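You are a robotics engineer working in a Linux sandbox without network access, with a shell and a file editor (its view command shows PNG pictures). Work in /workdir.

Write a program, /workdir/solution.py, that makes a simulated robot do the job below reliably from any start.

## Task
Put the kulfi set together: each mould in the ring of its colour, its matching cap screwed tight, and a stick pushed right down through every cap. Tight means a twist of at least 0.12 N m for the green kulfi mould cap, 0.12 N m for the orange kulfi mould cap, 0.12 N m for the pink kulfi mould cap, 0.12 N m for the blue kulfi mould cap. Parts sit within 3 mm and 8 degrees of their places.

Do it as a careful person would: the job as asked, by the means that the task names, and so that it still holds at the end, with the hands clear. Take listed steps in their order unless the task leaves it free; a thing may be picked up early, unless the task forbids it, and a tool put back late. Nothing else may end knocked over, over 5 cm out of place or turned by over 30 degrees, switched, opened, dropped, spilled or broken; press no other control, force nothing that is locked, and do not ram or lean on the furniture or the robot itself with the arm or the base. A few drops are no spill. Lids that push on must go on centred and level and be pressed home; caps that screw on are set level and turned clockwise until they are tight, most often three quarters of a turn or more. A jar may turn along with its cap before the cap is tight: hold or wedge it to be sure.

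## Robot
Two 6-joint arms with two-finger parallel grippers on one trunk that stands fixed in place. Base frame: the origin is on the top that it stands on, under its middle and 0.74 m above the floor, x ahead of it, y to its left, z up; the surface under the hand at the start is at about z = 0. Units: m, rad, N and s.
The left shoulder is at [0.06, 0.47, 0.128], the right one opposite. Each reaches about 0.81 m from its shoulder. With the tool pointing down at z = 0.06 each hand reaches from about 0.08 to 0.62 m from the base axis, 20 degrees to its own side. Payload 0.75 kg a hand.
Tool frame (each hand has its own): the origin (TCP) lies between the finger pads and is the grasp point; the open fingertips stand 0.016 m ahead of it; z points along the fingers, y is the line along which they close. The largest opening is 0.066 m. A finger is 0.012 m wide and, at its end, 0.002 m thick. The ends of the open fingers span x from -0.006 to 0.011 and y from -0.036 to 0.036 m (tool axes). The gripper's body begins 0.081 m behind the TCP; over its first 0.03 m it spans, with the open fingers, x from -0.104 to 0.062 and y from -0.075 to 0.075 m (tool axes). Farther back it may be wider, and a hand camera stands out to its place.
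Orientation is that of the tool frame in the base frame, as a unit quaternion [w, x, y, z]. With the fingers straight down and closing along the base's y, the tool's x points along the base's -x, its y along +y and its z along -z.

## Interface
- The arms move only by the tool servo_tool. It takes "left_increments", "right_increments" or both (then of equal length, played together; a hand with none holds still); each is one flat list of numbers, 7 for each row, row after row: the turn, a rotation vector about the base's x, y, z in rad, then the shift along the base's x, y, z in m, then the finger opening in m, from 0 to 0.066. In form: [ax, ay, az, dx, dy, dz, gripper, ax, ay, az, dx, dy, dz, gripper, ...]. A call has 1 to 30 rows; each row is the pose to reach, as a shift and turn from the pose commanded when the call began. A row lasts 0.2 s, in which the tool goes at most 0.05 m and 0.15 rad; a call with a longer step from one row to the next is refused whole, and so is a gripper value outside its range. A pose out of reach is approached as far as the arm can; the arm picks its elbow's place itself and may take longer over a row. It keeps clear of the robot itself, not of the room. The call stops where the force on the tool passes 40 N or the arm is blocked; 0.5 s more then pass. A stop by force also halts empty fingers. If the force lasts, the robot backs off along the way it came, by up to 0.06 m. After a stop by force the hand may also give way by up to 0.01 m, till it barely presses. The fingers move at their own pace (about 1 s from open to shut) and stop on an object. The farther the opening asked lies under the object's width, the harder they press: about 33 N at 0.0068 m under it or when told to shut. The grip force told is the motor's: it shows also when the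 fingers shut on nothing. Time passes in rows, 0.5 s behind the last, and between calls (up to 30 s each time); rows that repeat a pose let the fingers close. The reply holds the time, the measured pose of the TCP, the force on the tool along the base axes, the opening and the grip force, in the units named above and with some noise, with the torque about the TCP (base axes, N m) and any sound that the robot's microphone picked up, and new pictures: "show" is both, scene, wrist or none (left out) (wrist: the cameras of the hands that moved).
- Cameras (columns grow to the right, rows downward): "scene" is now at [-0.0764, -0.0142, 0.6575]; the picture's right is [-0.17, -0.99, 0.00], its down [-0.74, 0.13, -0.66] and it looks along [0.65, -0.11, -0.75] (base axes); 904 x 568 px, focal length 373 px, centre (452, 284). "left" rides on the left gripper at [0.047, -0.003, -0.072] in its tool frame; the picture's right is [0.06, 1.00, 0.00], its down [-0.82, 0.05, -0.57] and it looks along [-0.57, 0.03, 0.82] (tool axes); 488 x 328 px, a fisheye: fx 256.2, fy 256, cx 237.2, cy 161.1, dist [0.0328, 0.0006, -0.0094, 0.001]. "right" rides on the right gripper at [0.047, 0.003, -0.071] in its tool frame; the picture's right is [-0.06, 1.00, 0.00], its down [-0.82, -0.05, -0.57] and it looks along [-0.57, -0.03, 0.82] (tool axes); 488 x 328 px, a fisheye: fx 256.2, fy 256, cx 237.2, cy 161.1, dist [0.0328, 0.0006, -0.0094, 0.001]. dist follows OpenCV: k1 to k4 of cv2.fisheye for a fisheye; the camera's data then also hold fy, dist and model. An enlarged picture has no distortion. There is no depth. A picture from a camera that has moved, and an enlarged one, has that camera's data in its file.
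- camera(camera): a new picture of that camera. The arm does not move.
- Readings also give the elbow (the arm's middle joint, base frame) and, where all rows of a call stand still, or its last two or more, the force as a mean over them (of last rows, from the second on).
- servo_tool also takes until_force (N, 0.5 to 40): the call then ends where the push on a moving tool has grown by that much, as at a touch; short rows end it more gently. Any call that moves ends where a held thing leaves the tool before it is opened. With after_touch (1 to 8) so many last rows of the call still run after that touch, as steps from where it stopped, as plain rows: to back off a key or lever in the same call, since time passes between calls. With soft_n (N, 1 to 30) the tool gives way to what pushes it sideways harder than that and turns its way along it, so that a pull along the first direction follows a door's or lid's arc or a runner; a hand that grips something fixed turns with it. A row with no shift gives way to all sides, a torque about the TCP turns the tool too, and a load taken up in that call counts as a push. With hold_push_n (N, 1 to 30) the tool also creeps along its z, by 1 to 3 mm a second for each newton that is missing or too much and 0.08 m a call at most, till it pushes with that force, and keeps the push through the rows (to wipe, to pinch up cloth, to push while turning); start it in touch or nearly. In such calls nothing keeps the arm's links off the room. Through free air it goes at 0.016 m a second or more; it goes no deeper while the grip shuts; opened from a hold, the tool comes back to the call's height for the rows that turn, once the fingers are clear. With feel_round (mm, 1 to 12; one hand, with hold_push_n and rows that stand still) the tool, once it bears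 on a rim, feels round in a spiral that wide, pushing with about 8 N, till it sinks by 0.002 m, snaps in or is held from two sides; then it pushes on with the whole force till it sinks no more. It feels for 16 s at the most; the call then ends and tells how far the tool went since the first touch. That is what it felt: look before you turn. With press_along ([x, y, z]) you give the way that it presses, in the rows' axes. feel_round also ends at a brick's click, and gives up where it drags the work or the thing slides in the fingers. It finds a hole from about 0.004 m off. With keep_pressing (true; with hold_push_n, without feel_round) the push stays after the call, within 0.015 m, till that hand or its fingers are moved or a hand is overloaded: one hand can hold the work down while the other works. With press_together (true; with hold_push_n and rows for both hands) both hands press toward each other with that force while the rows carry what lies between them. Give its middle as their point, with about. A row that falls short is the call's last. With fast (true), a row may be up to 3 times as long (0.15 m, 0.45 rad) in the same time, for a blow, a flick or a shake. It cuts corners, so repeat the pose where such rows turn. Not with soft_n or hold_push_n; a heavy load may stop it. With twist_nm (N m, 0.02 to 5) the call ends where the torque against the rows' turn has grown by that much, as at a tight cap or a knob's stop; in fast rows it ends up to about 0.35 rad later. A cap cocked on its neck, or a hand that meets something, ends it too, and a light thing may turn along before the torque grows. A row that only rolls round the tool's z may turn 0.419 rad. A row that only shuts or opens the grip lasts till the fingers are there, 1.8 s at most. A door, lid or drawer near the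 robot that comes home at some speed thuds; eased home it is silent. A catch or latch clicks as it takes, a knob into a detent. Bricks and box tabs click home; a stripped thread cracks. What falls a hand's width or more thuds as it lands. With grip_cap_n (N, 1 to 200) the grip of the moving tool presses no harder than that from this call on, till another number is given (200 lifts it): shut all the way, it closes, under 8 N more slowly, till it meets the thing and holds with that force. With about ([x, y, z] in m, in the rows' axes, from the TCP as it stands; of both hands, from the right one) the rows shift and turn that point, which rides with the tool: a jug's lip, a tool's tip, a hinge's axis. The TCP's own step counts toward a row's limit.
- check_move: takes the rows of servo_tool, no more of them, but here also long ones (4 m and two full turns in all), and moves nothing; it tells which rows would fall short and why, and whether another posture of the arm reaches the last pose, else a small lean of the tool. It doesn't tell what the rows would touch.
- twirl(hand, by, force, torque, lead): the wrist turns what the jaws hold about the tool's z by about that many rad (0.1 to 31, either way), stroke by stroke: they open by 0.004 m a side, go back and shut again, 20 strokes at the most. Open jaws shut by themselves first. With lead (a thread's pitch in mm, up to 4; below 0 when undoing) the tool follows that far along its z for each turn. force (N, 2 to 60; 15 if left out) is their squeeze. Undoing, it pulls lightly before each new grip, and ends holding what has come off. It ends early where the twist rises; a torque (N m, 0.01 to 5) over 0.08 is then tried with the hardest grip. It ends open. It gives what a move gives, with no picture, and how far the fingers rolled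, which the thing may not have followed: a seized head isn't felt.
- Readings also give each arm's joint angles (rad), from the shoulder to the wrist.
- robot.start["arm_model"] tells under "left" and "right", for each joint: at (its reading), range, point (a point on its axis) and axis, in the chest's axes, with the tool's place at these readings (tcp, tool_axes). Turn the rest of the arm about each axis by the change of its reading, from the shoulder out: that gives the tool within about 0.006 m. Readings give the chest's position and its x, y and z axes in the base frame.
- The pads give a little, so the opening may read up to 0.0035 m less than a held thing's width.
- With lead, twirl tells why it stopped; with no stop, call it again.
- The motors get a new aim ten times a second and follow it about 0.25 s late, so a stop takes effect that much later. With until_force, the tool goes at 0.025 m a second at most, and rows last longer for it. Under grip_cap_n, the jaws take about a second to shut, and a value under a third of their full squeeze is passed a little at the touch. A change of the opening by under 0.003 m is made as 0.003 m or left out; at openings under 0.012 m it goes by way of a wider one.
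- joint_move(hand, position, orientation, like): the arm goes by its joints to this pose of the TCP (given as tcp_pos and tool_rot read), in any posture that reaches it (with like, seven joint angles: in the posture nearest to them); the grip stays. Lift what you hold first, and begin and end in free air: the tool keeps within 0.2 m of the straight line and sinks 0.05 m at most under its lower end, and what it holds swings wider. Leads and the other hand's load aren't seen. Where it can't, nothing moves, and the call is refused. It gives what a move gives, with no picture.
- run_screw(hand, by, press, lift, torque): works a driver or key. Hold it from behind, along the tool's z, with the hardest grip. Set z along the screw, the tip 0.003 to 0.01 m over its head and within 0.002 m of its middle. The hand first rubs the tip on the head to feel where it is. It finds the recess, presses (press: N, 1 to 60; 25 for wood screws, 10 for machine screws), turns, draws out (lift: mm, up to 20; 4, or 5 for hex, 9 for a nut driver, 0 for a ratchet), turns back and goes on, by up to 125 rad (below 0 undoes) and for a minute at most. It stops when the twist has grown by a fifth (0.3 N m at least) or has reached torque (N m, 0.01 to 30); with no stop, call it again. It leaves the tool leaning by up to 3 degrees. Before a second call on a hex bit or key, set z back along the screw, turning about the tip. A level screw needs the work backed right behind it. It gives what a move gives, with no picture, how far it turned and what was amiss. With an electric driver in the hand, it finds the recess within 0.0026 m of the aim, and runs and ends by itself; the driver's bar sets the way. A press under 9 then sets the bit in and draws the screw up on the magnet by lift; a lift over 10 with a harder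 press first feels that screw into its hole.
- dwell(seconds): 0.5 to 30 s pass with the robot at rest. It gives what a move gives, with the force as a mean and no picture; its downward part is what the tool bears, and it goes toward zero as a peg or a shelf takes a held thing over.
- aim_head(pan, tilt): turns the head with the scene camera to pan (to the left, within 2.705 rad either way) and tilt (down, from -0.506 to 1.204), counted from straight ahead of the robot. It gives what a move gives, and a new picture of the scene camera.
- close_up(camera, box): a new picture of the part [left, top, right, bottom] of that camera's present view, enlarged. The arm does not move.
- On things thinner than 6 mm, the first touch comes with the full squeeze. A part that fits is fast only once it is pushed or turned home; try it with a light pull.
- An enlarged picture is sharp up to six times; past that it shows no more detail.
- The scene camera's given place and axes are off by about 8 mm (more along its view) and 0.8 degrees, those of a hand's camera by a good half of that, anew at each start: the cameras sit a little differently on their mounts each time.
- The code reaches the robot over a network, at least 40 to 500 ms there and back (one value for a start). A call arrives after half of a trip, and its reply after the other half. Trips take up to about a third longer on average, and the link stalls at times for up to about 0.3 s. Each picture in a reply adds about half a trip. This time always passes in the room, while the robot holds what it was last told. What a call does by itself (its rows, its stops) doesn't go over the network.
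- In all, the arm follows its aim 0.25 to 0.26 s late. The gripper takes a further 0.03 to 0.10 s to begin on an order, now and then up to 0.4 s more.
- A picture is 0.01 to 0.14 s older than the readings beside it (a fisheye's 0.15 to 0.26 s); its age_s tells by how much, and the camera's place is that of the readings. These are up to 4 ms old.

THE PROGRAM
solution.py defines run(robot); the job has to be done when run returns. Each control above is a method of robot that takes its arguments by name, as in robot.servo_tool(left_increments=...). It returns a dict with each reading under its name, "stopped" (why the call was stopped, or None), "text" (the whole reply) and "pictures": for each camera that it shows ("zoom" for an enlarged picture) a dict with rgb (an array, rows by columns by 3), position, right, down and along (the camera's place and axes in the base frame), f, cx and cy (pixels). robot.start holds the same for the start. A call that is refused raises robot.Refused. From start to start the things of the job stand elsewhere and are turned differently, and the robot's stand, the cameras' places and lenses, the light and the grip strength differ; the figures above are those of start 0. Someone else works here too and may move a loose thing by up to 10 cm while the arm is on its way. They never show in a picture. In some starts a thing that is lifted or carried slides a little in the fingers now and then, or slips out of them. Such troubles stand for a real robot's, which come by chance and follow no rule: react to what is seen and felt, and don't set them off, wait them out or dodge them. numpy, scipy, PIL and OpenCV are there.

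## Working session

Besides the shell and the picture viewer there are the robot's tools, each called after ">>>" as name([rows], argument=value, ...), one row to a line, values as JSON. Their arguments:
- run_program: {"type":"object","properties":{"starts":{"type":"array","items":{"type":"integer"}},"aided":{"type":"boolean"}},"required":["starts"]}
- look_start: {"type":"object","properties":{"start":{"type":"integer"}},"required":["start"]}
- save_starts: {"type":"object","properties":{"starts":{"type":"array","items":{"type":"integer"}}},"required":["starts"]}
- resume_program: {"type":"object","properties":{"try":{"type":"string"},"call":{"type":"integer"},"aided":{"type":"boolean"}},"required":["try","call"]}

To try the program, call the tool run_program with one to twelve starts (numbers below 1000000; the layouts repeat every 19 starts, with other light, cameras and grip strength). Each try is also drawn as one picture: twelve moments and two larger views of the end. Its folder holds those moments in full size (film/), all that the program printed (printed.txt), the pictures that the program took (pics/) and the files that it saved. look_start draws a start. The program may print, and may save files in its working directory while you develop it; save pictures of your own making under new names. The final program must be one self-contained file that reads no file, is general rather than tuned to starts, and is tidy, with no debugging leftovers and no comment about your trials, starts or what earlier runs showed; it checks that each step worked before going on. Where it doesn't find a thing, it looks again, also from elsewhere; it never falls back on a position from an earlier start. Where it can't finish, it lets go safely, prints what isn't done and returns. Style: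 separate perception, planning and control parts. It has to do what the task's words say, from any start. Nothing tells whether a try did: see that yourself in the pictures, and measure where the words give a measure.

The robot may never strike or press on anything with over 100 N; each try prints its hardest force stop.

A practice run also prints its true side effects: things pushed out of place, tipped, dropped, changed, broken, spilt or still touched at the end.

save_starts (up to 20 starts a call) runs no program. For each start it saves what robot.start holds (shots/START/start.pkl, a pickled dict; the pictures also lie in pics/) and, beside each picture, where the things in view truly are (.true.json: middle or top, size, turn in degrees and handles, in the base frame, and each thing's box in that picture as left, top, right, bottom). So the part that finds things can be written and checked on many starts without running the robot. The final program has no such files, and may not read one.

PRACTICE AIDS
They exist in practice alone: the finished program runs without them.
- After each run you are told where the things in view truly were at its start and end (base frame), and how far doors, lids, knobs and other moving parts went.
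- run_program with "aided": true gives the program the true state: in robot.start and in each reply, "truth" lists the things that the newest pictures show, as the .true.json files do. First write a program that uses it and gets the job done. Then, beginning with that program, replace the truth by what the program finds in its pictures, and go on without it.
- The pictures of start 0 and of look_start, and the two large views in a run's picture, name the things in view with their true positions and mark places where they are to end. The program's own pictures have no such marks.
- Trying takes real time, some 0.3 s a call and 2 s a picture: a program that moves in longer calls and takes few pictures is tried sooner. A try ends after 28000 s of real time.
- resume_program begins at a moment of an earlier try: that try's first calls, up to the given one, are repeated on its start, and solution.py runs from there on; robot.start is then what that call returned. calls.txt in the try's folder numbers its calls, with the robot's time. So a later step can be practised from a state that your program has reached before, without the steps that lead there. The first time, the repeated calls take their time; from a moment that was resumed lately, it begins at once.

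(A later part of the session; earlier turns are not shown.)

```bash
cd /workdir && sed -n 1,330p src/70_job.py
```

```text
# ======================================================================================
# The job: getting about and finding things
# ======================================================================================


class Surveyor:
    """Keeps the picture of the table up to date and moves the arms through it."""

    HEAD_PANS, HEAD_TILT = (-0.08, 0.5, -0.65), 0.97
    TOLERANCES = {"mould": 0.0045, "cap": 0.004, "stick": 0.007}

    def __init__(self, robot):
        self.rig, self.world = Rig(robot), World()
        self.arms = list(self.rig.arms.values())

    def travel(self, arm, joints):
        other = self.rig.other(arm)
        arm.travel(joints, self.world.obstacles(table=True, balls=arm_balls(other.kinematics, other.joints, other.balls)))

    def move(self, arm, tool):
        self.travel(arm, arm.kinematics.joints(tool))

    def park(self, arm):
        if np.abs(arm.joints - arm.kinematics.rest()).max() > 0.15:
            self.travel(arm, arm.kinematics.rest())

    def park_both(self):
        for arm in self.arms:
            self.park(arm)

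    def head_views(self):
        """Views of the table from the head, each another way, for as long as more are asked for."""
        for pan in self.HEAD_PANS:
            self.rig.aim_head(pan, self.HEAD_TILT)
            yield self.rig.look("scene")

    def hand_views(self):
        for arm in self.arms:
            for q in plan_search(arm.kinematics, self.world):
                self.travel(arm, q)
                yield self.rig.look(arm.name)
            self.park(arm)

    def stand_view(self):
        self.rig.aim_head(self.HEAD_PANS[0], self.HEAD_TILT)
        corners = np.array(list(itertools.product((-0.17, 0.17), (-0.05, 0.05), (-0.03, 0.13))))
        return self.rig.look("scene", self.world.stand @ corners)

    def prepare(self):
        for arm in self.arms:
            arm.glide([np.r_[arm.joints[0], arm.kinematics.rest()[1:]]])
            self.park(arm)
        self.search_stand()
        self.search_parts(self.head_views())
        self.calibrate()

    def search_stand(self):
        stand = next(filter(None, map(find_stand, self.head_views())), None)
        if not stand:
            raise Setback("the stand is nowhere to be seen")
        self.world.move_stand(stand)

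    def calibrate(self):
        """Let all three cameras see the stand, and so learn where the hands truly are."""
        rig, world, hands = self.rig, self.world, {}

        def sight(camera, view, joints=None):
            rough = Fit(view, stand_parts(), world.stand, spread(0.015, 0.008, 0.03, 0.1), 0.03)
            fit = Fit(view, stand_parts(), rough.pose, spread(0.02, 0.02, 0.1, 0.1), 0.005)
            return [Sighting(camera, view, fit, joints)] if fit.support > 0.4 else []

        sightings = sight("scene", self.stand_view())
        for arm in self.arms:
            views = []
            for q in plan_calibration(arm.kinematics, world):
                self.travel(arm, q)
                views.append(rig.look(arm.name))
                sightings += sight(arm.name, views[-1], arm.kinematics.joints(arm.reading))
            self.park(arm)
            hands[arm.name] = arm.kinematics, arm.mount, views[0].rays(find_fingertips(views)) @ views[0].pose.R
        world.stand, rig.scene_mount, found = calibrate(sightings, world.stand, stated_pose(rig.lenses["scene"]), hands)
        for arm in self.arms:
            arm.offsets, arm.mount = found[arm.name]

    def track_stand(self):
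        """Note where the stand is now; returns the view of it."""
        for _ in range(2):
            view = self.stand_view()
            fit = Fit(view, stand_parts(), self.world.stand, spread(0.01, 1e-6, 1e-6, 0.05), 0.008)
            if fit.support > 0.35:
                self.world.move_stand(fit.pose)
                return view
            self.search_stand()
        raise Setback("the stand is not clearly seen")

    def inspect(self, view, colour):
        """Bring what is noted of a ring into line with what is seen there; returns the kinds that are home."""
        world = self.world
        stack = find_stack(view, colour, world.home("mould", colour), world.home("cap", colour))
        if stack is None:
            return [kind for kind in KINDS if (kind, colour) in world.fitted][:-1]
        world.note_stack(colour, stack)
        for kind in stack.keys() - {"cap"}:
            world.fitted[kind, colour].pose = world.home(kind, colour) + stack[kind]
        return [kind for kind, shift in stack.items() if length(shift) < self.TOLERANCES[kind]]

    def survey(self):
        """With the arms out of the way, check the set and find all that is not in it."""
        world = self.world
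        self.park_both()
        view = self.track_stand()
        home = {(kind, colour) for colour in COLOURS for kind in self.inspect(view, colour)}
        world.done = {(kind, colour) for kind, colour in home if kind != "cap" or world.fitted[kind, colour].tight}
        self.search_parts(self.head_views())

    def search_parts(self, views):
        """Look through views until all parts are accounted for."""
        world, block = self.world, None
        world.loose = []
        for index, view in enumerate(views):
            if index == 0 or not world.leaflet:
                world.leaflet = find_leaflet(view, world.stand) or world.leaflet
            known = [*world.fitted.values(), *(arm.carried for arm in self.arms if arm.load)]
            rings = [Thing("ring", colour, Pose(world.ring(colour)), RING) for colour in COLOURS]
            block = block or find_block(view)
            world.block = block or world.block
            found = find_standing_sticks(view, world.block) if world.block else []
            found += find_lying_sticks(view, known + found + world.loose)
            found += [thing for colour in COLOURS for thing in find_loose(view, colour, known + rings)]
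            for thing in found:
                if not world.is_mirage(view.pose.p, thing):
                    world.add(thing)
            if len(world.loose) + len(known) >= len(KINDS) * len(COLOURS):
                break
        self.park_both()


# ======================================================================================
# The job: handling the parts
# ======================================================================================


class Handler(Surveyor):
    """Picks parts up, passes them on and puts them down."""

    def check_load(self, arm, view=None):
        """Measure how the held part sits in the hand; it may have slid."""
        view, load = view or self.rig.look(arm.name), arm.load
        if not arm.is_holding:
            raise Setback(f"the {load} has slipped out of the hand")
        pivot = (load.pose.inverse() @ (UP * 0.005))[2]
        loose = np.array([0.003, 0.0004, 0.004, 0.015, 0.08, 0.015])
        seen = confirm(view, arm.carried, loose, 0.008, pivot, arm.pose.R)
        if not seen:
            raise Setback(f"the {load} is not in the hand as it was")
        load.pose = arm.pose.inverse() @ seen

    def grasp(self, arm, thing, tool, loose, gate=0.012, spot=None):
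        """Close in on a part along the tool's axis, correcting by sight, and grip it."""
        handling = handling_at(thing.kind, spot)
        arm.grip(handling.opening)
        self.move(arm, backed(tool, handling.standoff))
        for still_to_go in (0.45 * handling.standoff, 0):
            view = self.rig.look(arm.name)
            seen = confirm(view, short_of_top(view, thing), loose, gate)
            if not seen:
                raise Setback(f"the {thing} is not where it was")
            tool, thing.pose = seen @ thing.pose.inverse() @ tool, seen
            arm.line(backed(tool, still_to_go))
        arm.settle(tool, 0.002)
        load, arm.width = thing.at(arm.pose.inverse() @ thing.pose), handling.width
        arm.grip(0, handling.force)
        if not arm.is_holding:
            raise Setback(f"the fingers missed the {thing}")
        load.pose.p[1] -= load.middle[1]
        arm.load = load

    def release(self, arm):
        """Let go and back off."""
        handling, arm.load = HANDLING[arm.load.kind], None
        arm.grip(handling.opening)
        arm.retreat(-arm.pose.axis * handling.standoff)

    def pick_up(self, kind, colour):
        world = self.world
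        if not any(thing.serves(kind, colour) for thing in world.loose):
            self.search_parts(itertools.chain(self.head_views(), self.hand_views()))
        things = [thing for thing in world.loose if thing.serves(kind, colour)]
        if not things:
            raise Setback(f"no {kind} for the {colour} ring is to be seen")
        for planner in (plan_pick, plan_relay_pick, plan_tight_pick):
            picks = [(pick, thing) for thing in things for pick in [planner(self.arms, world, thing, colour)] if pick]
            if picks:
                break
        else:
            raise Setback(f"there is no way to get the {things[0]} to its ring")
        (_, arm, tool, spot), thing = min(picks, key=lambda e: e[0].cost + 10 * e[0].arm.kinematics.distance(e[1].middle))
        self.park(self.rig.other(arm))
        try:
            self.grasp(arm, thing, tool, resting_spread(thing), spot=spot)
        except Setback:
            world.missed.append(tool)
            raise
        world.loose.remove(thing)
        arm.line(arm.pose + UP * LIFT)
        self.check_load(arm)

    def put_down(self, arm, rest):
        reach = plan_reach(arm.kinematics, self.world.obstacles(), rest, arm.load, LIFT)
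        self.move(arm, reach.tool + UP * LIFT)
        self.check_load(arm)
        tool = aligned(reach.tool, arm.load, rest)
        arm.line(tool)
        arm.settle(tool, 0.002)
        self.world.loose.append(arm.load.at(rest))
        self.release(arm)

    def let_go(self, arm):
        """Open the hand low over a clear place, however the part sits in it."""
        tool = plan_letting_go(arm.kinematics, self.world, arm.balls)
        if not tool:
            raise Setback(f"there is no room to put the {arm.load} down")
        self.park(self.rig.other(arm))
        self.move(arm, tool + UP * LIFT)
        arm.line(tool)
        self.release(arm)

    def hand_over(self, giver, taken):
        taker = self.rig.other(giver)
        tools = plan_handover(giver.kinematics, taker.kinematics, self.world, giver.load, taken)
        if not tools:
            return False
        self.move(giver, tools[0])
        self.check_load(giver)
        thing = giver.carried
        self.grasp(taker, thing, aligned(tools[1], taken, thing.pose), spread(0.008, 0.008, 0.02, 0.02), 0.02)
        self.release(giver)
        self.check_load(taker)
        self.park(giver)
        return True

    def pass_on(self, arm, colour):
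        """Hand over, or else put down, a part that can't be fitted as it is held."""
        load = arm.load
        if load.kind == "stick" and held_height(load) > STICK_LENGTH / 2:
            load.pose = load.pose @ Pose(UP * STICK_LENGTH, yawed(0, math.pi))
        taking = can_hand_over(load) and plan_taking(self.rig.other(arm).kinematics, self.world, load, colour)
        if taking and self.hand_over(arm, taking[1]):
            return
        relay = plan_relay(self.arms, arm, self.world, load, [load], colour)
        if relay:
            self.put_down(arm, relay[1])
        else:
            self.let_go(arm)
            self.survey()

    def fetch(self, kind, colour):
        """Get a part into a hand that can fit it at the ring of this colour: that arm and its Reach."""
        for _ in range(8):
            arm = next((arm for arm in self.arms if arm.load), None)
            if not arm:
                self.pick_up(kind, colour)
            elif not arm.load.serves(kind, colour):
                self.let_go(arm)
                self.survey()
            else:
                reach = plan_fitting(arm.kinematics, self.world, arm.load, colour)
                if reach:
                    self.park(self.rig.other(arm))
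                    return arm, reach
                self.pass_on(arm, colour)
        raise Setback(f"the {kind} does not get to the {colour} ring")

    def withdraw(self):
        """After a setback, bring both hands clear, keeping hold only of what is seen to be held."""
        self.rig.call("dwell", seconds=1.0)
        for arm in sorted(self.arms, key=lambda arm: bool(arm.load)):
            if not arm.is_holding:
                arm.load = None
            if not arm.load and arm.opening == 0:
                arm.grip(min(arm.gap + 0.02, OPEN))
            if np.abs(arm.joints - arm.kinematics.rest()).max() > 0.15:
                arm.retreat(UP * 0.07 if arm.load else -arm.pose.axis * 0.05)
                arm.fix_aim()
                self.park(arm)
        for arm in self.arms:
            if arm.load:
                try:
                    self.check_load(arm)
                except Setback:
                    self.let_go(arm)


# ======================================================================================
# The job: putting the set together
# ======================================================================================


class Job(Handler):
    TRIES, SPARE_TRIES = 6, 24
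    LIGHT_PRESS, FIRM_PRESS, TWISTS = 14, 29, (0.16, 0.16, 0.16, 0.16, 0.16, 0.14, 0.13, 0.13)

    def sight_ring(self, view, colour):
        """How far from its known place a ring is, as a hand's camera sees it."""
        shift = confirm_ring(view, self.world.stand, colour)
        if shift is None:
            raise Setback("the stand is not where it was")
        return shift

    def empty_hands(self):
        for arm in self.arms:
            if arm.load:
                self.let_go(arm)

    def nearest_arm(self, point):
        self.empty_hands()
        arm = min(self.arms, key=lambda arm: arm.kinematics.distance(point))
        self.park(self.rig.other(arm))
        return arm

    def drag_stand(self, colour, pull):
        """Slide the stand a little, with the shut fingers in one of its empty rings."""
        ring = self.world.ring(colour)
        arm = self.nearest_arm(ring)

        def tips_at(point):
            return arm.kinematics.leaned(arm.kinematics.facing(point + UP * FINGERTIP), point)
```

```bash
cd /workdir && sed -n 330,600p src/70_job.py; cat src/90_run.py
```

```text
        self.move(arm, plan_look(arm.kinematics, ring, 0, (0, 0, 0.1)))
        ring = ring + self.sight_ring(self.rig.look(arm.name), colour)
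        arm.grip(0, 10)
        arm.line(tips_at(ring + UP * 0.015))
        arm.settle(tips_at(ring + UP * 0.012), 0.003)
        ring = ring - UP * 0.012
        for point in (ring, ring + pull + unit(pull) * RING_SLACK, ring + pull, ring + pull + UP * 0.05):
            arm.line(tips_at(point), 0.006)
        arm.grip(OPEN)
        self.park(arm)

    def bring_within_reach(self):
        """Slide the stand if a ring is too far from both arms for screwing a cap on there."""
        for _ in range(4):
            drag = plan_drag(self.arms, self.world)
            if not drag or any(arm.load for arm in self.arms):
                break
            self.drag_stand(*drag)
            self.survey()

    def seat_mould(self, colour):
        world, entry = self.world, HANDLING["mould"].entry
        arm, reach = self.fetch("mould", colour)
        self.move(arm, reach.tool + UP * entry)
        view = self.rig.look(arm.name)
        self.check_load(arm, view)
        tool = aligned(reach.tool, arm.load, world.home("mould", colour) + self.sight_ring(view, colour))
        arm.line(tool + UP * (entry - 0.005))
        arm.line(tool + UP * 0.015)
        arm.settle(tool + UP * 0.012)
        arm.line(tool + UP * 0.001)
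        if length(arm.pose.p - tool.p) > 0.007:
            raise Setback(f"the {arm.load} does not go down into its ring")
        world.fitted["mould", colour] = arm.load.at(world.home("mould", colour))
        self.release(arm)

    def sight_mouth(self, arm, colour):
        """Measure the held cap and its mould in one picture; returns the mouth as it lies to its ring."""
        mouth = self.world.home("mould", colour) @ (UP * MOUTH)
        self.move(arm, plan_look(arm.kinematics, mouth, -ROLL_LIMIT, (0.025, 0, 0.12)))
        view = self.rig.look(arm.name)
        self.check_load(arm, view)
        if not plan_fitting(arm.kinematics, self.world, arm.load, colour):
            raise Setback(f"the {arm.load} has tipped in the fingers")
        shift = self.sight_ring(view, colour)
        seen = find_opening(view, mouth + shift, MOUTH_HOLE)
        if seen is None:
            raise Setback(f"the mouth of the {colour} mould is not in its place")
        return seen - shift

    def centre_cap(self, arm, colour):
        """Bring the held cap level and centred just over its mould; returns the middle of the mouth."""
        kinematics, mouth = arm.kinematics, self.sight_mouth(arm, colour)

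        def above(height):
            tool = kinematics.facing(mouth + UP * height, 0, -ROLL_LIMIT)
            return kinematics.leaned(tool + -(tool.R @ arm.load.pose.p), tool.p)

        arm.line(above(0.013))
        arm.settle(above(0.008))
        mouth = mouth + self.sight_ring(self.rig.look(arm.name), colour)
        if length((arm.carried.pose.p - mouth) * LEVEL) > 0.003:
            arm.settle(above(0.007))
        if arm.trim(arm.load.pose.p, mouth) > 0.002 or not arm.is_holding:
            raise Setback(f"the {arm.load} does not come over its mould")
        return mouth

    def start_cap(self, colour):
        """Set a cap on its mould and give it the first turns; its thread takes hold at the touch."""
        arm, _ = self.fetch("cap", colour)
        mouth = self.centre_cap(arm, colour)
        cap = self.world.fitted["cap", colour] = arm.load.at(Pose(mouth - UP * 0.008))
        try:
            arm.sink(arm.carried.pose.p[2] - cap.pose.p[2])
            arm.roll(ROLL_LIMIT)
            arm.press(0)
        finally:
            arm.load = None
            arm.grip(OPEN)
        self.twist_cap(arm, cap, self.LIGHT_PRESS, ROLL_LIMIT)
        cap.pose = cap.pose + -UP * 0.0015

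    def twist_cap(self, arm, cap, force, sweep, **stop):
        """Press the fingertips on a cap's top and turn it clockwise; tells whether it took the twist.

        The press holds the mould against the stand, so that it does not just turn along.
        """
        kinematics, top = arm.kinematics, cap.pose @ (UP * CAP_TOP)

        def hover():
            return kinematics.leaned(kinematics.facing(top + UP * (FINGERTIP + 0.009), 0, arm.joints[5]), top)

        arm.line(hover())
        arm.fix_aim()
        if arm.settle(hover(), 0.003) > 0.006:
            raise Setback(f"the hand does not come clear of the {cap}")
        arm.opening = 0.036
        arm.roll(-sweep)
        arm.trim(UP * FINGERTIP, top, 0.001)
        arm.sink((arm.pose @ (UP * FINGERTIP) - top)[2] + 0.003)
        arm.press(force)
        if abs((arm.pose @ (UP * FINGERTIP) - top)[2]) > 0.008:
            raise Setback(f"the top of the {cap} is not felt where it should be")
        try:
            arm.roll(sweep, **stop)
        except Stopped as reason:
            if "torque" not in str(reason):
                raise
            return True
        arm.press(0)
        return False

    def tighten_cap(self, colour):
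        """Turn a cap until it has taken more than the twist asked for, twice running."""
        cap = self.world.fitted["cap", colour]
        arm = min(self.arms, key=lambda arm: length(arm.pose.p - cap.middle))
        if length(arm.pose.p - cap.middle) > 0.05:
            arm = self.nearest_arm(cap.middle)
            self.move(arm, plan_look(arm.kinematics, cap.middle, 0, (0, 0, 0.08)))
            cap.pose = Pose(self.sight_hole(self.rig.look(arm.name), cap) - UP * BOSS_TOP)
        strokes = (self.twist_cap(arm, cap, self.FIRM_PRESS, Arm.ONE_CALL_SWEEP, twist_nm=twist) for twist in self.TWISTS)
        cap.tight = any(first and second for first, second in itertools.pairwise(strokes))
        arm.retreat(UP * 0.06)
        arm.fix_aim()
        if not cap.tight:
            raise Setback(f"the {cap} does not get tight")

    def sight_hole(self, view, cap):
        hole = find_opening(view, cap.pose @ (UP * BOSS_TOP), BOSS_HOLE)
        if hole is None:
            raise Setback(f"the {cap} is not where it was")
        return hole

    def aim_stick(self, arm, cap):
        """Measure the held stick and the hole of a cap in one picture; returns the hole's middle."""
        view = self.rig.look(arm.name, np.r_[cap.pose @ rim_points(CAP), arm.carried.pose @ rim_points(STICK)])
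        self.check_load(arm, view)
        stick = find_stick_ends(view, arm.carried)
        if not stick:
            raise Setback("the stick is not in the hand as it was")
        arm.load.pose = arm.pose.inverse() @ stick
        if not plan_fitting(arm.kinematics, self.world, arm.load, cap.colour):
            raise Setback("the stick has tipped in the fingers")
        return self.sight_hole(view, cap)

    def thread_stick(self, arm, cap, tool):
        """Bring the tip of the held stick into the hole of a cap; returns the hole's middle."""
        def tip_at(point):
            return arm.kinematics.leaned(aligned(tool, arm.load, Pose(point)), point)

        aside = tool.R[:, 1] * 0.012 + tool.R[:, 0] * 0.25 * arm.load.pose.p[0] + UP * 0.016
        self.move(arm, tip_at(cap.pose @ (UP * BOSS_TOP) + aside))
        hole = self.aim_stick(arm, cap)
        for _ in range(4):
            arm.line(tip_at(hole + aside))
            hole = self.aim_stick(arm, cap)
            arm.line(tip_at(hole + UP * 0.014))
            arm.settle(tip_at(hole + UP * 0.01), 0.002)
            arm.trim(arm.load.pose.p, hole, 0.001)
            arm.sink(arm.carried.pose.p[2] - hole[2] + 0.013)
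            if arm.carried.pose.p[2] < hole[2] - 0.006:
                return hole
            arm.sink(-0.018)
        raise Setback(f"the stick does not go into the {cap}")

    def push_stick(self, arm, tool, hole):
        """Guide the held stick down through a cap's hole until it meets the mould's end, and let go."""
        try:
            for depth in STICK_DEPTH * np.array([0.3, 0.65, 0.96]):
                if arm.carried.pose.p[2] > hole[2] - depth:
                    arm.line(aligned(tool, arm.load, Pose(hole - UP * depth)), 0.008)
            arm.sink(arm.carried.pose.p[2] - hole[2] + STICK_DEPTH + 0.008)
            arm.press(0)
        finally:
            self.release(arm)

    def fit_mould(self, colour):
        amiss = self.world.fitted.pop(("mould", colour), None)
        if amiss:
            self.world.loose.append(amiss)
        self.seat_mould(colour)

    def fit_cap(self, colour):
        if ("cap", colour) not in self.world.fitted:
            self.start_cap(colour)
        self.tighten_cap(colour)

    def fit_stick(self, colour):
        world = self.world
        stick = world.fitted.get(("stick", colour))
        if stick:
            arm = self.nearest_arm(stick.middle)
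            reach = plan_regrip(arm.kinematics, world, stick)
            self.grasp(arm, stick, reach.tool, spread(0.004, 0.004, 0.01))
            hole = arm.carried.pose.p * LEVEL + UP * (HOME_HEIGHT["stick"] + STICK_DEPTH)
        else:
            arm, reach = self.fetch("stick", colour)
            hole = self.thread_stick(arm, world.fitted["cap", colour], reach.tool)
            world.note_stack(colour, KINDS)
        self.push_stick(arm, reach.tool, hole)

    def undone(self):
        return [step for step in itertools.product(KINDS, COLOURS) if step not in self.world.done]

    def next_step(self, tries):
        """The first step that can be taken; one that has failed twice waits for the others."""
        ready = [(kind, colour) for kind, colour in self.undone() if tries[kind, colour] < self.TRIES
                 and all((earlier, colour) in self.world.fitted for earlier in KINDS[:KINDS.index(kind)])]
        in_hand = [step for step in ready for arm in self.arms if arm.load and arm.load.serves(*step)]
        return min(in_hand or ready, key=lambda step: tries[step] // 2, default=None)

    def work(self):
        """Do the steps in their order, and look at everything afresh after each."""
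        tries, troubled = Counter(), False
        for _ in range(len(KINDS) * len(COLOURS) + self.SPARE_TRIES):
            try:
                if troubled:
                    self.withdraw()
                self.survey()
                step = self.next_step(tries)
                if not step:
                    return
                tries[step] += 1
                self.bring_within_reach()
                {"mould": self.fit_mould, "cap": self.fit_cap, "stick": self.fit_stick}[step[0]](step[1])
                troubled = False
            except Setback as setback:
                print(f"Setback: {setback}")
                troubled = True

    def finish(self):
        """Put down whatever is still held and take the hands away."""
        self.withdraw()
        self.empty_hands()
        self.park_both()


def run(robot):
    job = Job(robot)
    for stages in ((job.prepare, job.work), (job.finish,)):
        try:
            for stage in stages:
                stage()
        except Setback as setback:
            print(f"Stopped: {setback}")
    for kind, colour in job.undone():
        print(f"Not done: the {kind} at the {colour} ring")
    if not job.undone():
        print("The kulfi set is put together")
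```

```bash
cd /workdir && cat src/60_control.py && sed -n 120,260p src/40_kinematics.py
```

```text
# ======================================================================================
# Control: the arms and the cameras
# ======================================================================================


class Stopped(Setback):
    """A move ended early; the message is the robot's reason."""


class Arm:
    """One arm, driven in joint space with its calibration and its friction allowed for.

    The motors' aim has to lead the joints by their sag plus their friction in the direction of
    motion. So the aim is kept track of, and the lead that each way takes is learnt while moving.
    """

    SAG = np.array([0, -0.011, -0.011, 0, -0.002, 0])
    FRICTION = np.array([0.004, 0.011, 0.013, 0.004, 0.0035, 0.006])
    STIFFNESS = np.array([43, 220, 165, 10, 37, 10])
    ONE_CALL_SWEEP = 2.18  # a stop on torque counts from its call's start, so a stroke must not be split

    def __init__(self, rig, name):
        self.rig, self.name = rig, name
        self.kinematics = Kinematics(1 if name == "left" else -1)
        self.signs = np.array([-1, 1, 1, -1, 1, -1]) if name == "left" else np.ones(6)
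        self.offsets, self.friction = np.zeros(6), {1: self.FRICTION.copy(), -1: self.FRICTION.copy()}
        start = rig.reply
        model = start["arm_model"][name]
        tool = Pose(np.add(model["tcp"], start["chest position"]), squared_up(model["tool_axes"]))
        self.mount = tool.inverse() @ stated_pose(start["pictures"][name])
        self.opening, self.load, self.width = OPEN, None, 0.0
        self.take_readings(start)
        self.aim = self.kinematics.joints(self.reading) + self.SAG

    def take_readings(self, reply):
        self.encoders = np.delete(reply[self.name + "_joint angles"], 2) * self.signs
        self.reading = Pose(reply[self.name + "_tcp_pos"], self.kinematics.pose(self.encoders).R)
        self.gap = reply[self.name + "_finger_gap"]
        self.force = np.array(reply[self.name + "_force"])
        self.torque = np.array(reply[self.name + "_wrist_torque"])

    @property
    def pose(self):
        """Where the tool truly is."""
        fk = self.kinematics.pose
        return fk(self.encoders + self.offsets) @ fk(self.encoders).inverse() @ self.reading

    @property
    def joints(self):
        return self.encoders + self.offsets

    @property
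    def balls(self):
        return hand_balls(self.gap, self.load)

    @property
    def carried(self):
        """The held part where it is in the room."""
        return self.load.at(self.pose @ self.load.pose)

    @property
    def is_holding(self):
        """Whether the shut fingers stand as far apart as the part that they took is thick."""
        return self.opening == 0 and abs(self.gap - self.width) < min(0.006, 0.7 * self.width)

    def aim_along(self, aims, pace=1.0, **options):
        """Send the motors' aim through these joint readings, at a share of full speed."""
        fk, rows, last = self.kinematics.pose, [], self.aim
        for aim in aims:
            probes = [fk(q) for q in np.linspace(last, aim, 9)]
            steps = np.array([a.step_to(b) for a, b in zip(probes, probes[1:])]).reshape(-1, 2, 3)
            count = 8 * (np.linalg.norm(steps, axis=2) / (0.042, 0.135)).max() / pace
            rows += list(np.linspace(last, aim, 2 + int(count))[1:])
            last = aim
        for first in range(0, len(rows), 30):
            origin, flat = fk(self.aim), []
            for self.aim in rows[first:first + 30]:
                step = origin.step_to(fk(self.aim))
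                flat += [*step[3:], *step[:3], self.opening]
            reply = self.rig.call("servo_tool", **{self.name + "_increments": [float(v) for v in flat]}, **options)
            if reply["stopped"] or "out of reach" in reply["text"]:
                self.aim = self.kinematics.joints(self.reading)
                raise Stopped(reply["stopped"] or f"the {self.name} arm fell short")

    def glide(self, waypoints, pace=1.0, most=1.2):
        """Move through joint waypoints; the lead is at most so many times the friction."""
        start = last = self.joints
        lead, aims = self.aim + self.offsets - last, []
        for q in waypoints:
            way = np.sign(q - last) * (np.abs(q - last) > 0.0008)
            friction = np.where(way > 0, self.friction[1], self.friction[-1])
            kept = np.clip(way * (lead - self.SAG), 0.8 * friction, most * friction)
            lead, last = np.where(way == 0, lead, self.SAG + way * kept), q
            aims.append(q - self.offsets + lead)
        self.aim_along(aims, pace)
        lag = np.clip(way * (self.aim + self.offsets - self.joints - self.SAG), 0.3 * self.FRICTION, 2.2 * self.FRICTION)
        for sign, friction in self.friction.items():
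            friction += 0.5 * (lag - friction) * (way == sign) * (sign * (self.joints - start) > 0.005)

    def fix_aim(self):
        """Name the motors' aim outright, since shifts and stops let it drift (in free air only)."""
        aim = self.kinematics.pose(self.aim)
        x, y, z, w = Rotation.from_matrix(aim.R).as_quat()
        self.rig.call("joint_move", hand=self.name, position=aim.p.tolist(), orientation=[w, x, y, z],
                      like=np.insert(self.aim * self.signs, 2, 0).tolist())

    def travel(self, goal, obstacles):
        """Go to a joint goal over the obstacles, slowing down at the end."""
        *corners, before, _ = [self.joints] + plan_route(self.kinematics, obstacles, self.joints, goal, self.balls)
        if np.allclose(before, goal):
            before = corners.pop()
        reach = max(np.abs(goal - before).max(), 0.12)
        self.glide(corners[1:] + [before] + [goal + (before - goal) * left / reach for left in (0.1, 0.04, 0.01, 0)])
        self.fix_aim()

    def line(self, goal, step=0.012):
        """Move the tool along a straight line."""
        start = self.pose
        way = start.step_to(goal)
        count = 2 + int(max(length(way[:3]) / step, length(way[3:]) / 0.08))
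        shares = np.r_[np.arange(1, count) / count, 1 - 0.3 / count, 1]
        self.glide([self.kinematics.joints(start.nudged(way * share)) for share in shares])

    def settle(self, goal, tolerance=0.0015, tries=4):
        for _ in range(tries):
            error = self.pose.step_to(goal)
            if length(error[:3]) < tolerance and length(error[3:]) < 8 * tolerance:
                break
            self.glide([self.kinematics.joints(goal)], most=2.5)
        return length(self.pose.p - goal.p)

    def nudge(self, lead, pace=1.0):
        """Aim so far ahead of where the joints are; those without a lead are held by their friction."""
        self.aim_along([self.encoders + self.SAG + lead], pace)

    def trim(self, point, target, tolerance=0.0008, tries=10):
        """Bring a point that rides with the tool over a target, by the wrist alone."""
        boost = np.zeros(2)
        for _ in range(tries):
            error, before = (target - self.pose @ point)[:2], self.joints
            if length(error) < tolerance:
                break
            step = np.clip(np.linalg.solve(self.kinematics.jacobian(before, point)[:2, 3:5], error), -0.03, 0.03)
            way = np.sign(step) * (np.abs(step) > 0.0015)
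            self.nudge(np.r_[0, 0, 0, step + way * (0.002 + boost), 0])
            boost = (boost + 0.0015) * (way * (self.joints - before)[3:5] < 0.001) * np.abs(way)
        return length((target - self.pose @ point)[:2])

    def sink(self, distance):
        """Lower (or raise) the tool by the shoulder alone, which keeps it from straying sideways."""
        way = 1 if distance > 0 else -1
        self.nudge(SHOULDER * (distance / self.kinematics.distance(self.pose.p) + way * self.friction[way][1]))

    def press(self, force):
        """Press straight down on what the tool touches, till the force reads about so much."""
        lever, push = self.kinematics.jacobian(self.joints, np.zeros(3))[2], 0.6 * force
        for _ in range(3):
            self.nudge(SHOULDER * self.friction[1] * (force > 0) - push * lever / self.STIFFNESS, 0.3)
            if force < 20 or abs(self.force[2] - force) < 2:
                break
            push += np.clip(0.8 * (force - self.force[2]), -6, 6)

    def retreat(self, shift):
        """Move away by a shift, leaning where that is out of reach otherwise."""
        goal = self.pose + shift
        self.line(goal if self.kinematics.solve(goal) is not None else self.kinematics.leaned(goal, goal.p))

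    def roll(self, to, **options):
        self.aim_along([np.r_[self.aim[:5], to - self.offsets[5]]], 1.1, **options)

    def grip(self, opening, force=None):
        if opening != self.opening or force:
            self.opening = opening
            self.aim_along([self.aim] * 2, **({"grip_cap_n": force} if force else {}))


class Rig:
    """The robot's two arms and three cameras."""

    def __init__(self, robot):
        self.robot, self.reply = robot, robot.start
        self.arms = {name: Arm(self, name) for name in ("left", "right")}
        self.lenses = dict(robot.start["pictures"])
        self.casts = {name: colour_cast(picture) for name, picture in self.lenses.items()}
        self.scene_mount, self.head = Pose(), None

    def call(self, name, **arguments):
        try:
            reply = getattr(self.robot, name)(**arguments)
        except self.robot.Refused as refusal:
            raise Setback(f"{name} was refused: {refusal}") from None
        if "left_tcp_pos" in reply:
            for arm in self.arms.values():
                arm.take_readings(reply)
        return reply

    def other(self, arm):
        return self.arms["left" if arm.name == "right" else "right"]

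    def aim_head(self, pan, tilt):
        if (pan, tilt) != self.head:
            self.head, self.lenses["scene"] = (pan, tilt), self.call("aim_head", pan=pan, tilt=tilt)["pictures"]["scene"]

    def camera_pose(self, camera):
        if camera == "scene":
            return stated_pose(self.lenses[camera]) @ self.scene_mount
        return self.arms[camera].pose @ self.arms[camera].mount

    def look(self, camera, points=None):
        """A new view; with points, one that is enlarged to just take them in."""
        if camera != "scene":
            self.call("dwell", seconds=0.5)
        if points is None:
            picture = self.call("camera", camera=camera)["pictures"][camera]
        else:
            box = View(self.lenses[camera], self.camera_pose(camera)).box_around(points)
            picture = self.call("close_up", camera=camera, box=box)["pictures"]["zoom"]
        return View(picture, self.camera_pose(camera), self.casts[camera])

    return (np.linalg.norm(a[:, None, :3] - b[None, :, :3], axis=-1) - a[:, None, 3] - b[None, :, 3]).min()


class Obstacles:
    """Boxes with rounded upright edges, each as (pose, half sizes, rounding)."""

    def __init__(self, shapes):
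        self.p = np.array([pose.p for pose, _, _ in shapes])
        self.R = np.array([pose.R for pose, _, _ in shapes])
        self.half = np.array([half for _, half, _ in shapes])[:, None]
        self.rounding = np.array([rounding for _, _, rounding in shapes])[:, None]

    def clearance(self, balls):
        out = np.abs((balls[None, :, :3] - self.p[:, None]) @ self.R) - self.half
        aside = np.linalg.norm(np.maximum(out[..., :2], 0), axis=-1) - self.rounding
        apart = np.hypot(np.maximum(aside, 0), np.maximum(out[..., 2], 0))
        return (apart + np.minimum(np.maximum(aside, out[..., 2]), 0) - balls[:, 3]).min()


def pillar(pose, radius, bottom, top):
    return pose @ Pose(UP * (bottom + top) / 2), (0, 0, (top - bottom) / 2), radius


class World:
    """What is known of the table: the stand, the leaflet, the stick block and the parts.

    `fitted` holds the parts that were put into the set, by kind and ring; `done` names those
    of them that were checked to be home. `missed` are the tool's poses in grasps that failed.
    """

    def __init__(self):
        self.stand = self.origin = self.leaflet = self.block = None
        self.loose, self.fitted, self.done, self.missed = [], {}, set(), []

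    def ring(self, colour):
        return self.stand @ ring_offset(colour)

    def home(self, kind, colour):
        """The pose of a part in the finished set."""
        return Pose(self.ring(colour) + UP * (HOME_HEIGHT[kind] - STAND_TOP))

    def move_stand(self, pose):
        """Note where the stand is now; what is fitted in it has gone along."""
        if not self.origin or length(pose.p - self.stand.p) > 0.05:
            self.origin = pose
        for thing in self.fitted.values():
            thing.pose = pose @ self.stand.inverse() @ thing.pose
        self.stand = pose

    def is_mirage(self, eye, thing):
        """Whether what looks like a part is a drawing on the leaflet or a bit of the stick block."""
        if self.leaflet:
            x, y, z = np.abs(self.leaflet.inverse() @ np.linspace(thing.middle, eye, 200)).T
            if np.any((y < LEAFLET_WIDTH / 2) & (x / LEAFLET_FOOT + z / LEAFLET_HEIGHT < 1)):
                return True
        on_block = self.block and np.all(np.abs(self.block.inverse() @ thing.middle)[:2] < (0.085, 0.035))
        return bool(on_block) and thing.kind != "stick"

    def add(self, thing):
        """Note a loose part, unless it is known already or all of its kind are accounted for."""
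        alike = [other for other in [*self.loose, *self.fitted.values()] if other.serves(thing.kind, thing.colour)]
        known = any(length(other.middle - thing.middle) < 0.02 for other in alike)
        if not known and len(alike) < (len(COLOURS) if thing.kind == "stick" else 1):
            self.loose.append(thing)

    def note_stack(self, colour, kinds):
        """Note which parts a ring holds."""
        for kind in KINDS:
            if kind in kinds:
                part = Thing(kind, "wood" if kind == "stick" else colour, self.home(kind, colour))
                self.fitted.setdefault((kind, colour), part)
            else:
                self.fitted.pop((kind, colour), None)
                self.done.discard((kind, colour))

    def has_failed_twice(self, tool):
        return sum(length(tool.p - miss.p) < 0.02 and angle(tool.axis, miss.axis) < 0.1 for miss in self.missed) > 1

    def without(self, thing):
        rest = copy.copy(self)
        rest.loose = [other for other in self.loose if other is not thing]
        return rest

    def obstacles(self, without=(), stand=True, table=False, balls=()):
        shapes = [pillar(Pose(), 0.055, 0, 0.06), pillar(Pose(-X * 0.01), 0.035, 0, 0.7),
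                  (Pose([0.3, TABLE[1, 1] + 0.1, 0.5]), (1, 0.1, 1), 0)]
        shapes += [pillar(Pose(ball[:3]), ball[3], -ball[3], ball[3]) for ball in balls]
        for side in (-1, 1):
            base = Pose([0.06, 0.47 * side, 0])
            shapes += [pillar(base, 0.11, 0, 0.015), pillar(base, 0.075, 0, 0.17)]
        if table:
            shapes.append((Pose(-UP), (2, 2, 1), 0))
        if stand and self.stand:
            shapes += [(self.stand + -UP * STAND_TOP / 2, (0.167, 0.042, STAND_TOP / 2), 0),
                       (self.stand + -UP * (STAND_TOP - 0.003), (0.176, 0.056, 0.003), 0)]
        if self.leaflet:
            slope = np.array([LEAFLET_FOOT, 0, LEAFLET_HEIGHT])
            for way in (0, math.pi):
                face = self.leaflet @ Pose(R=yawed(way)) @ along(slope / 2 - X * LEAFLET_FOOT, slope)
                shapes.append((face, (0.015, LEAFLET_WIDTH / 2 + 0.005, length(slope) / 2), 0))
        if self.block:
            shapes.append((self.block + UP * 0.018, (0.077, 0.027, 0.018), 0))
        for thing in [*self.loose, *self.fitted.values()]:
            if thing not in without:
                shapes += [pillar(thing.pose, max(r0, r1), h0, h1) for r0, h0, r1, h1 in thing.solid]
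        return Obstacles(shapes)


def plan_route(kinematics, obstacles, start, goal, hand):
    """Joint waypoints from start to goal that rise over whatever is in the way."""
    ends = [(kinematics.pose(q).p, obstacles.clearance(arm_balls(kinematics, q, hand))) for q in (start, goal)]

    def slack(q):
        here = kinematics.pose(q).p
        needed = min([0.04] + [clear - 0.004 + 0.25 * length(here - end) for end, clear in ends])
        return obstacles.clearance(arm_balls(kinematics, q, hand)) - needed

    def raised(q, height):
        """Lifted by the shoulder, and by the elbow once the upper arm would lean far back."""
        tool = kinematics.pose(q)
        rise, lever = max(height - lowest(placed(tool, hand)), 0), kinematics.distance(tool.p)
        shoulder = min(rise / lever, 0.7, max(q[1] + 0.2, 0))
        elbow = min((rise - shoulder * lever) / kinematics.FOREARM, 0.7) if shoulder < 0.7 else 0
        lifted = q + [0, -shoulder, -elbow, 0, elbow * math.cos(q[3]), 0]
        return np.clip(lifted, np.minimum(q, kinematics.LOW), np.maximum(q, kinematics.HIGH))

    best = (-np.inf, None)
    for height in (0, 0.16, 0.2, 0.25, 0.31, 0.37):
        corners = [start, raised(start, height), raised(goal, height), goal]
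        worst = min(slack(q) for a, b in zip(corners, corners[1:])
                    for q in np.linspace(a, b, 2 + int(np.abs(b - a) @ [20, 20, 12, 8, 8, 5])))
        best = max(best, (worst, corners[1:]), key=lambda entry: entry[0])
        if worst >= 0:
            break
    return best[1]
```

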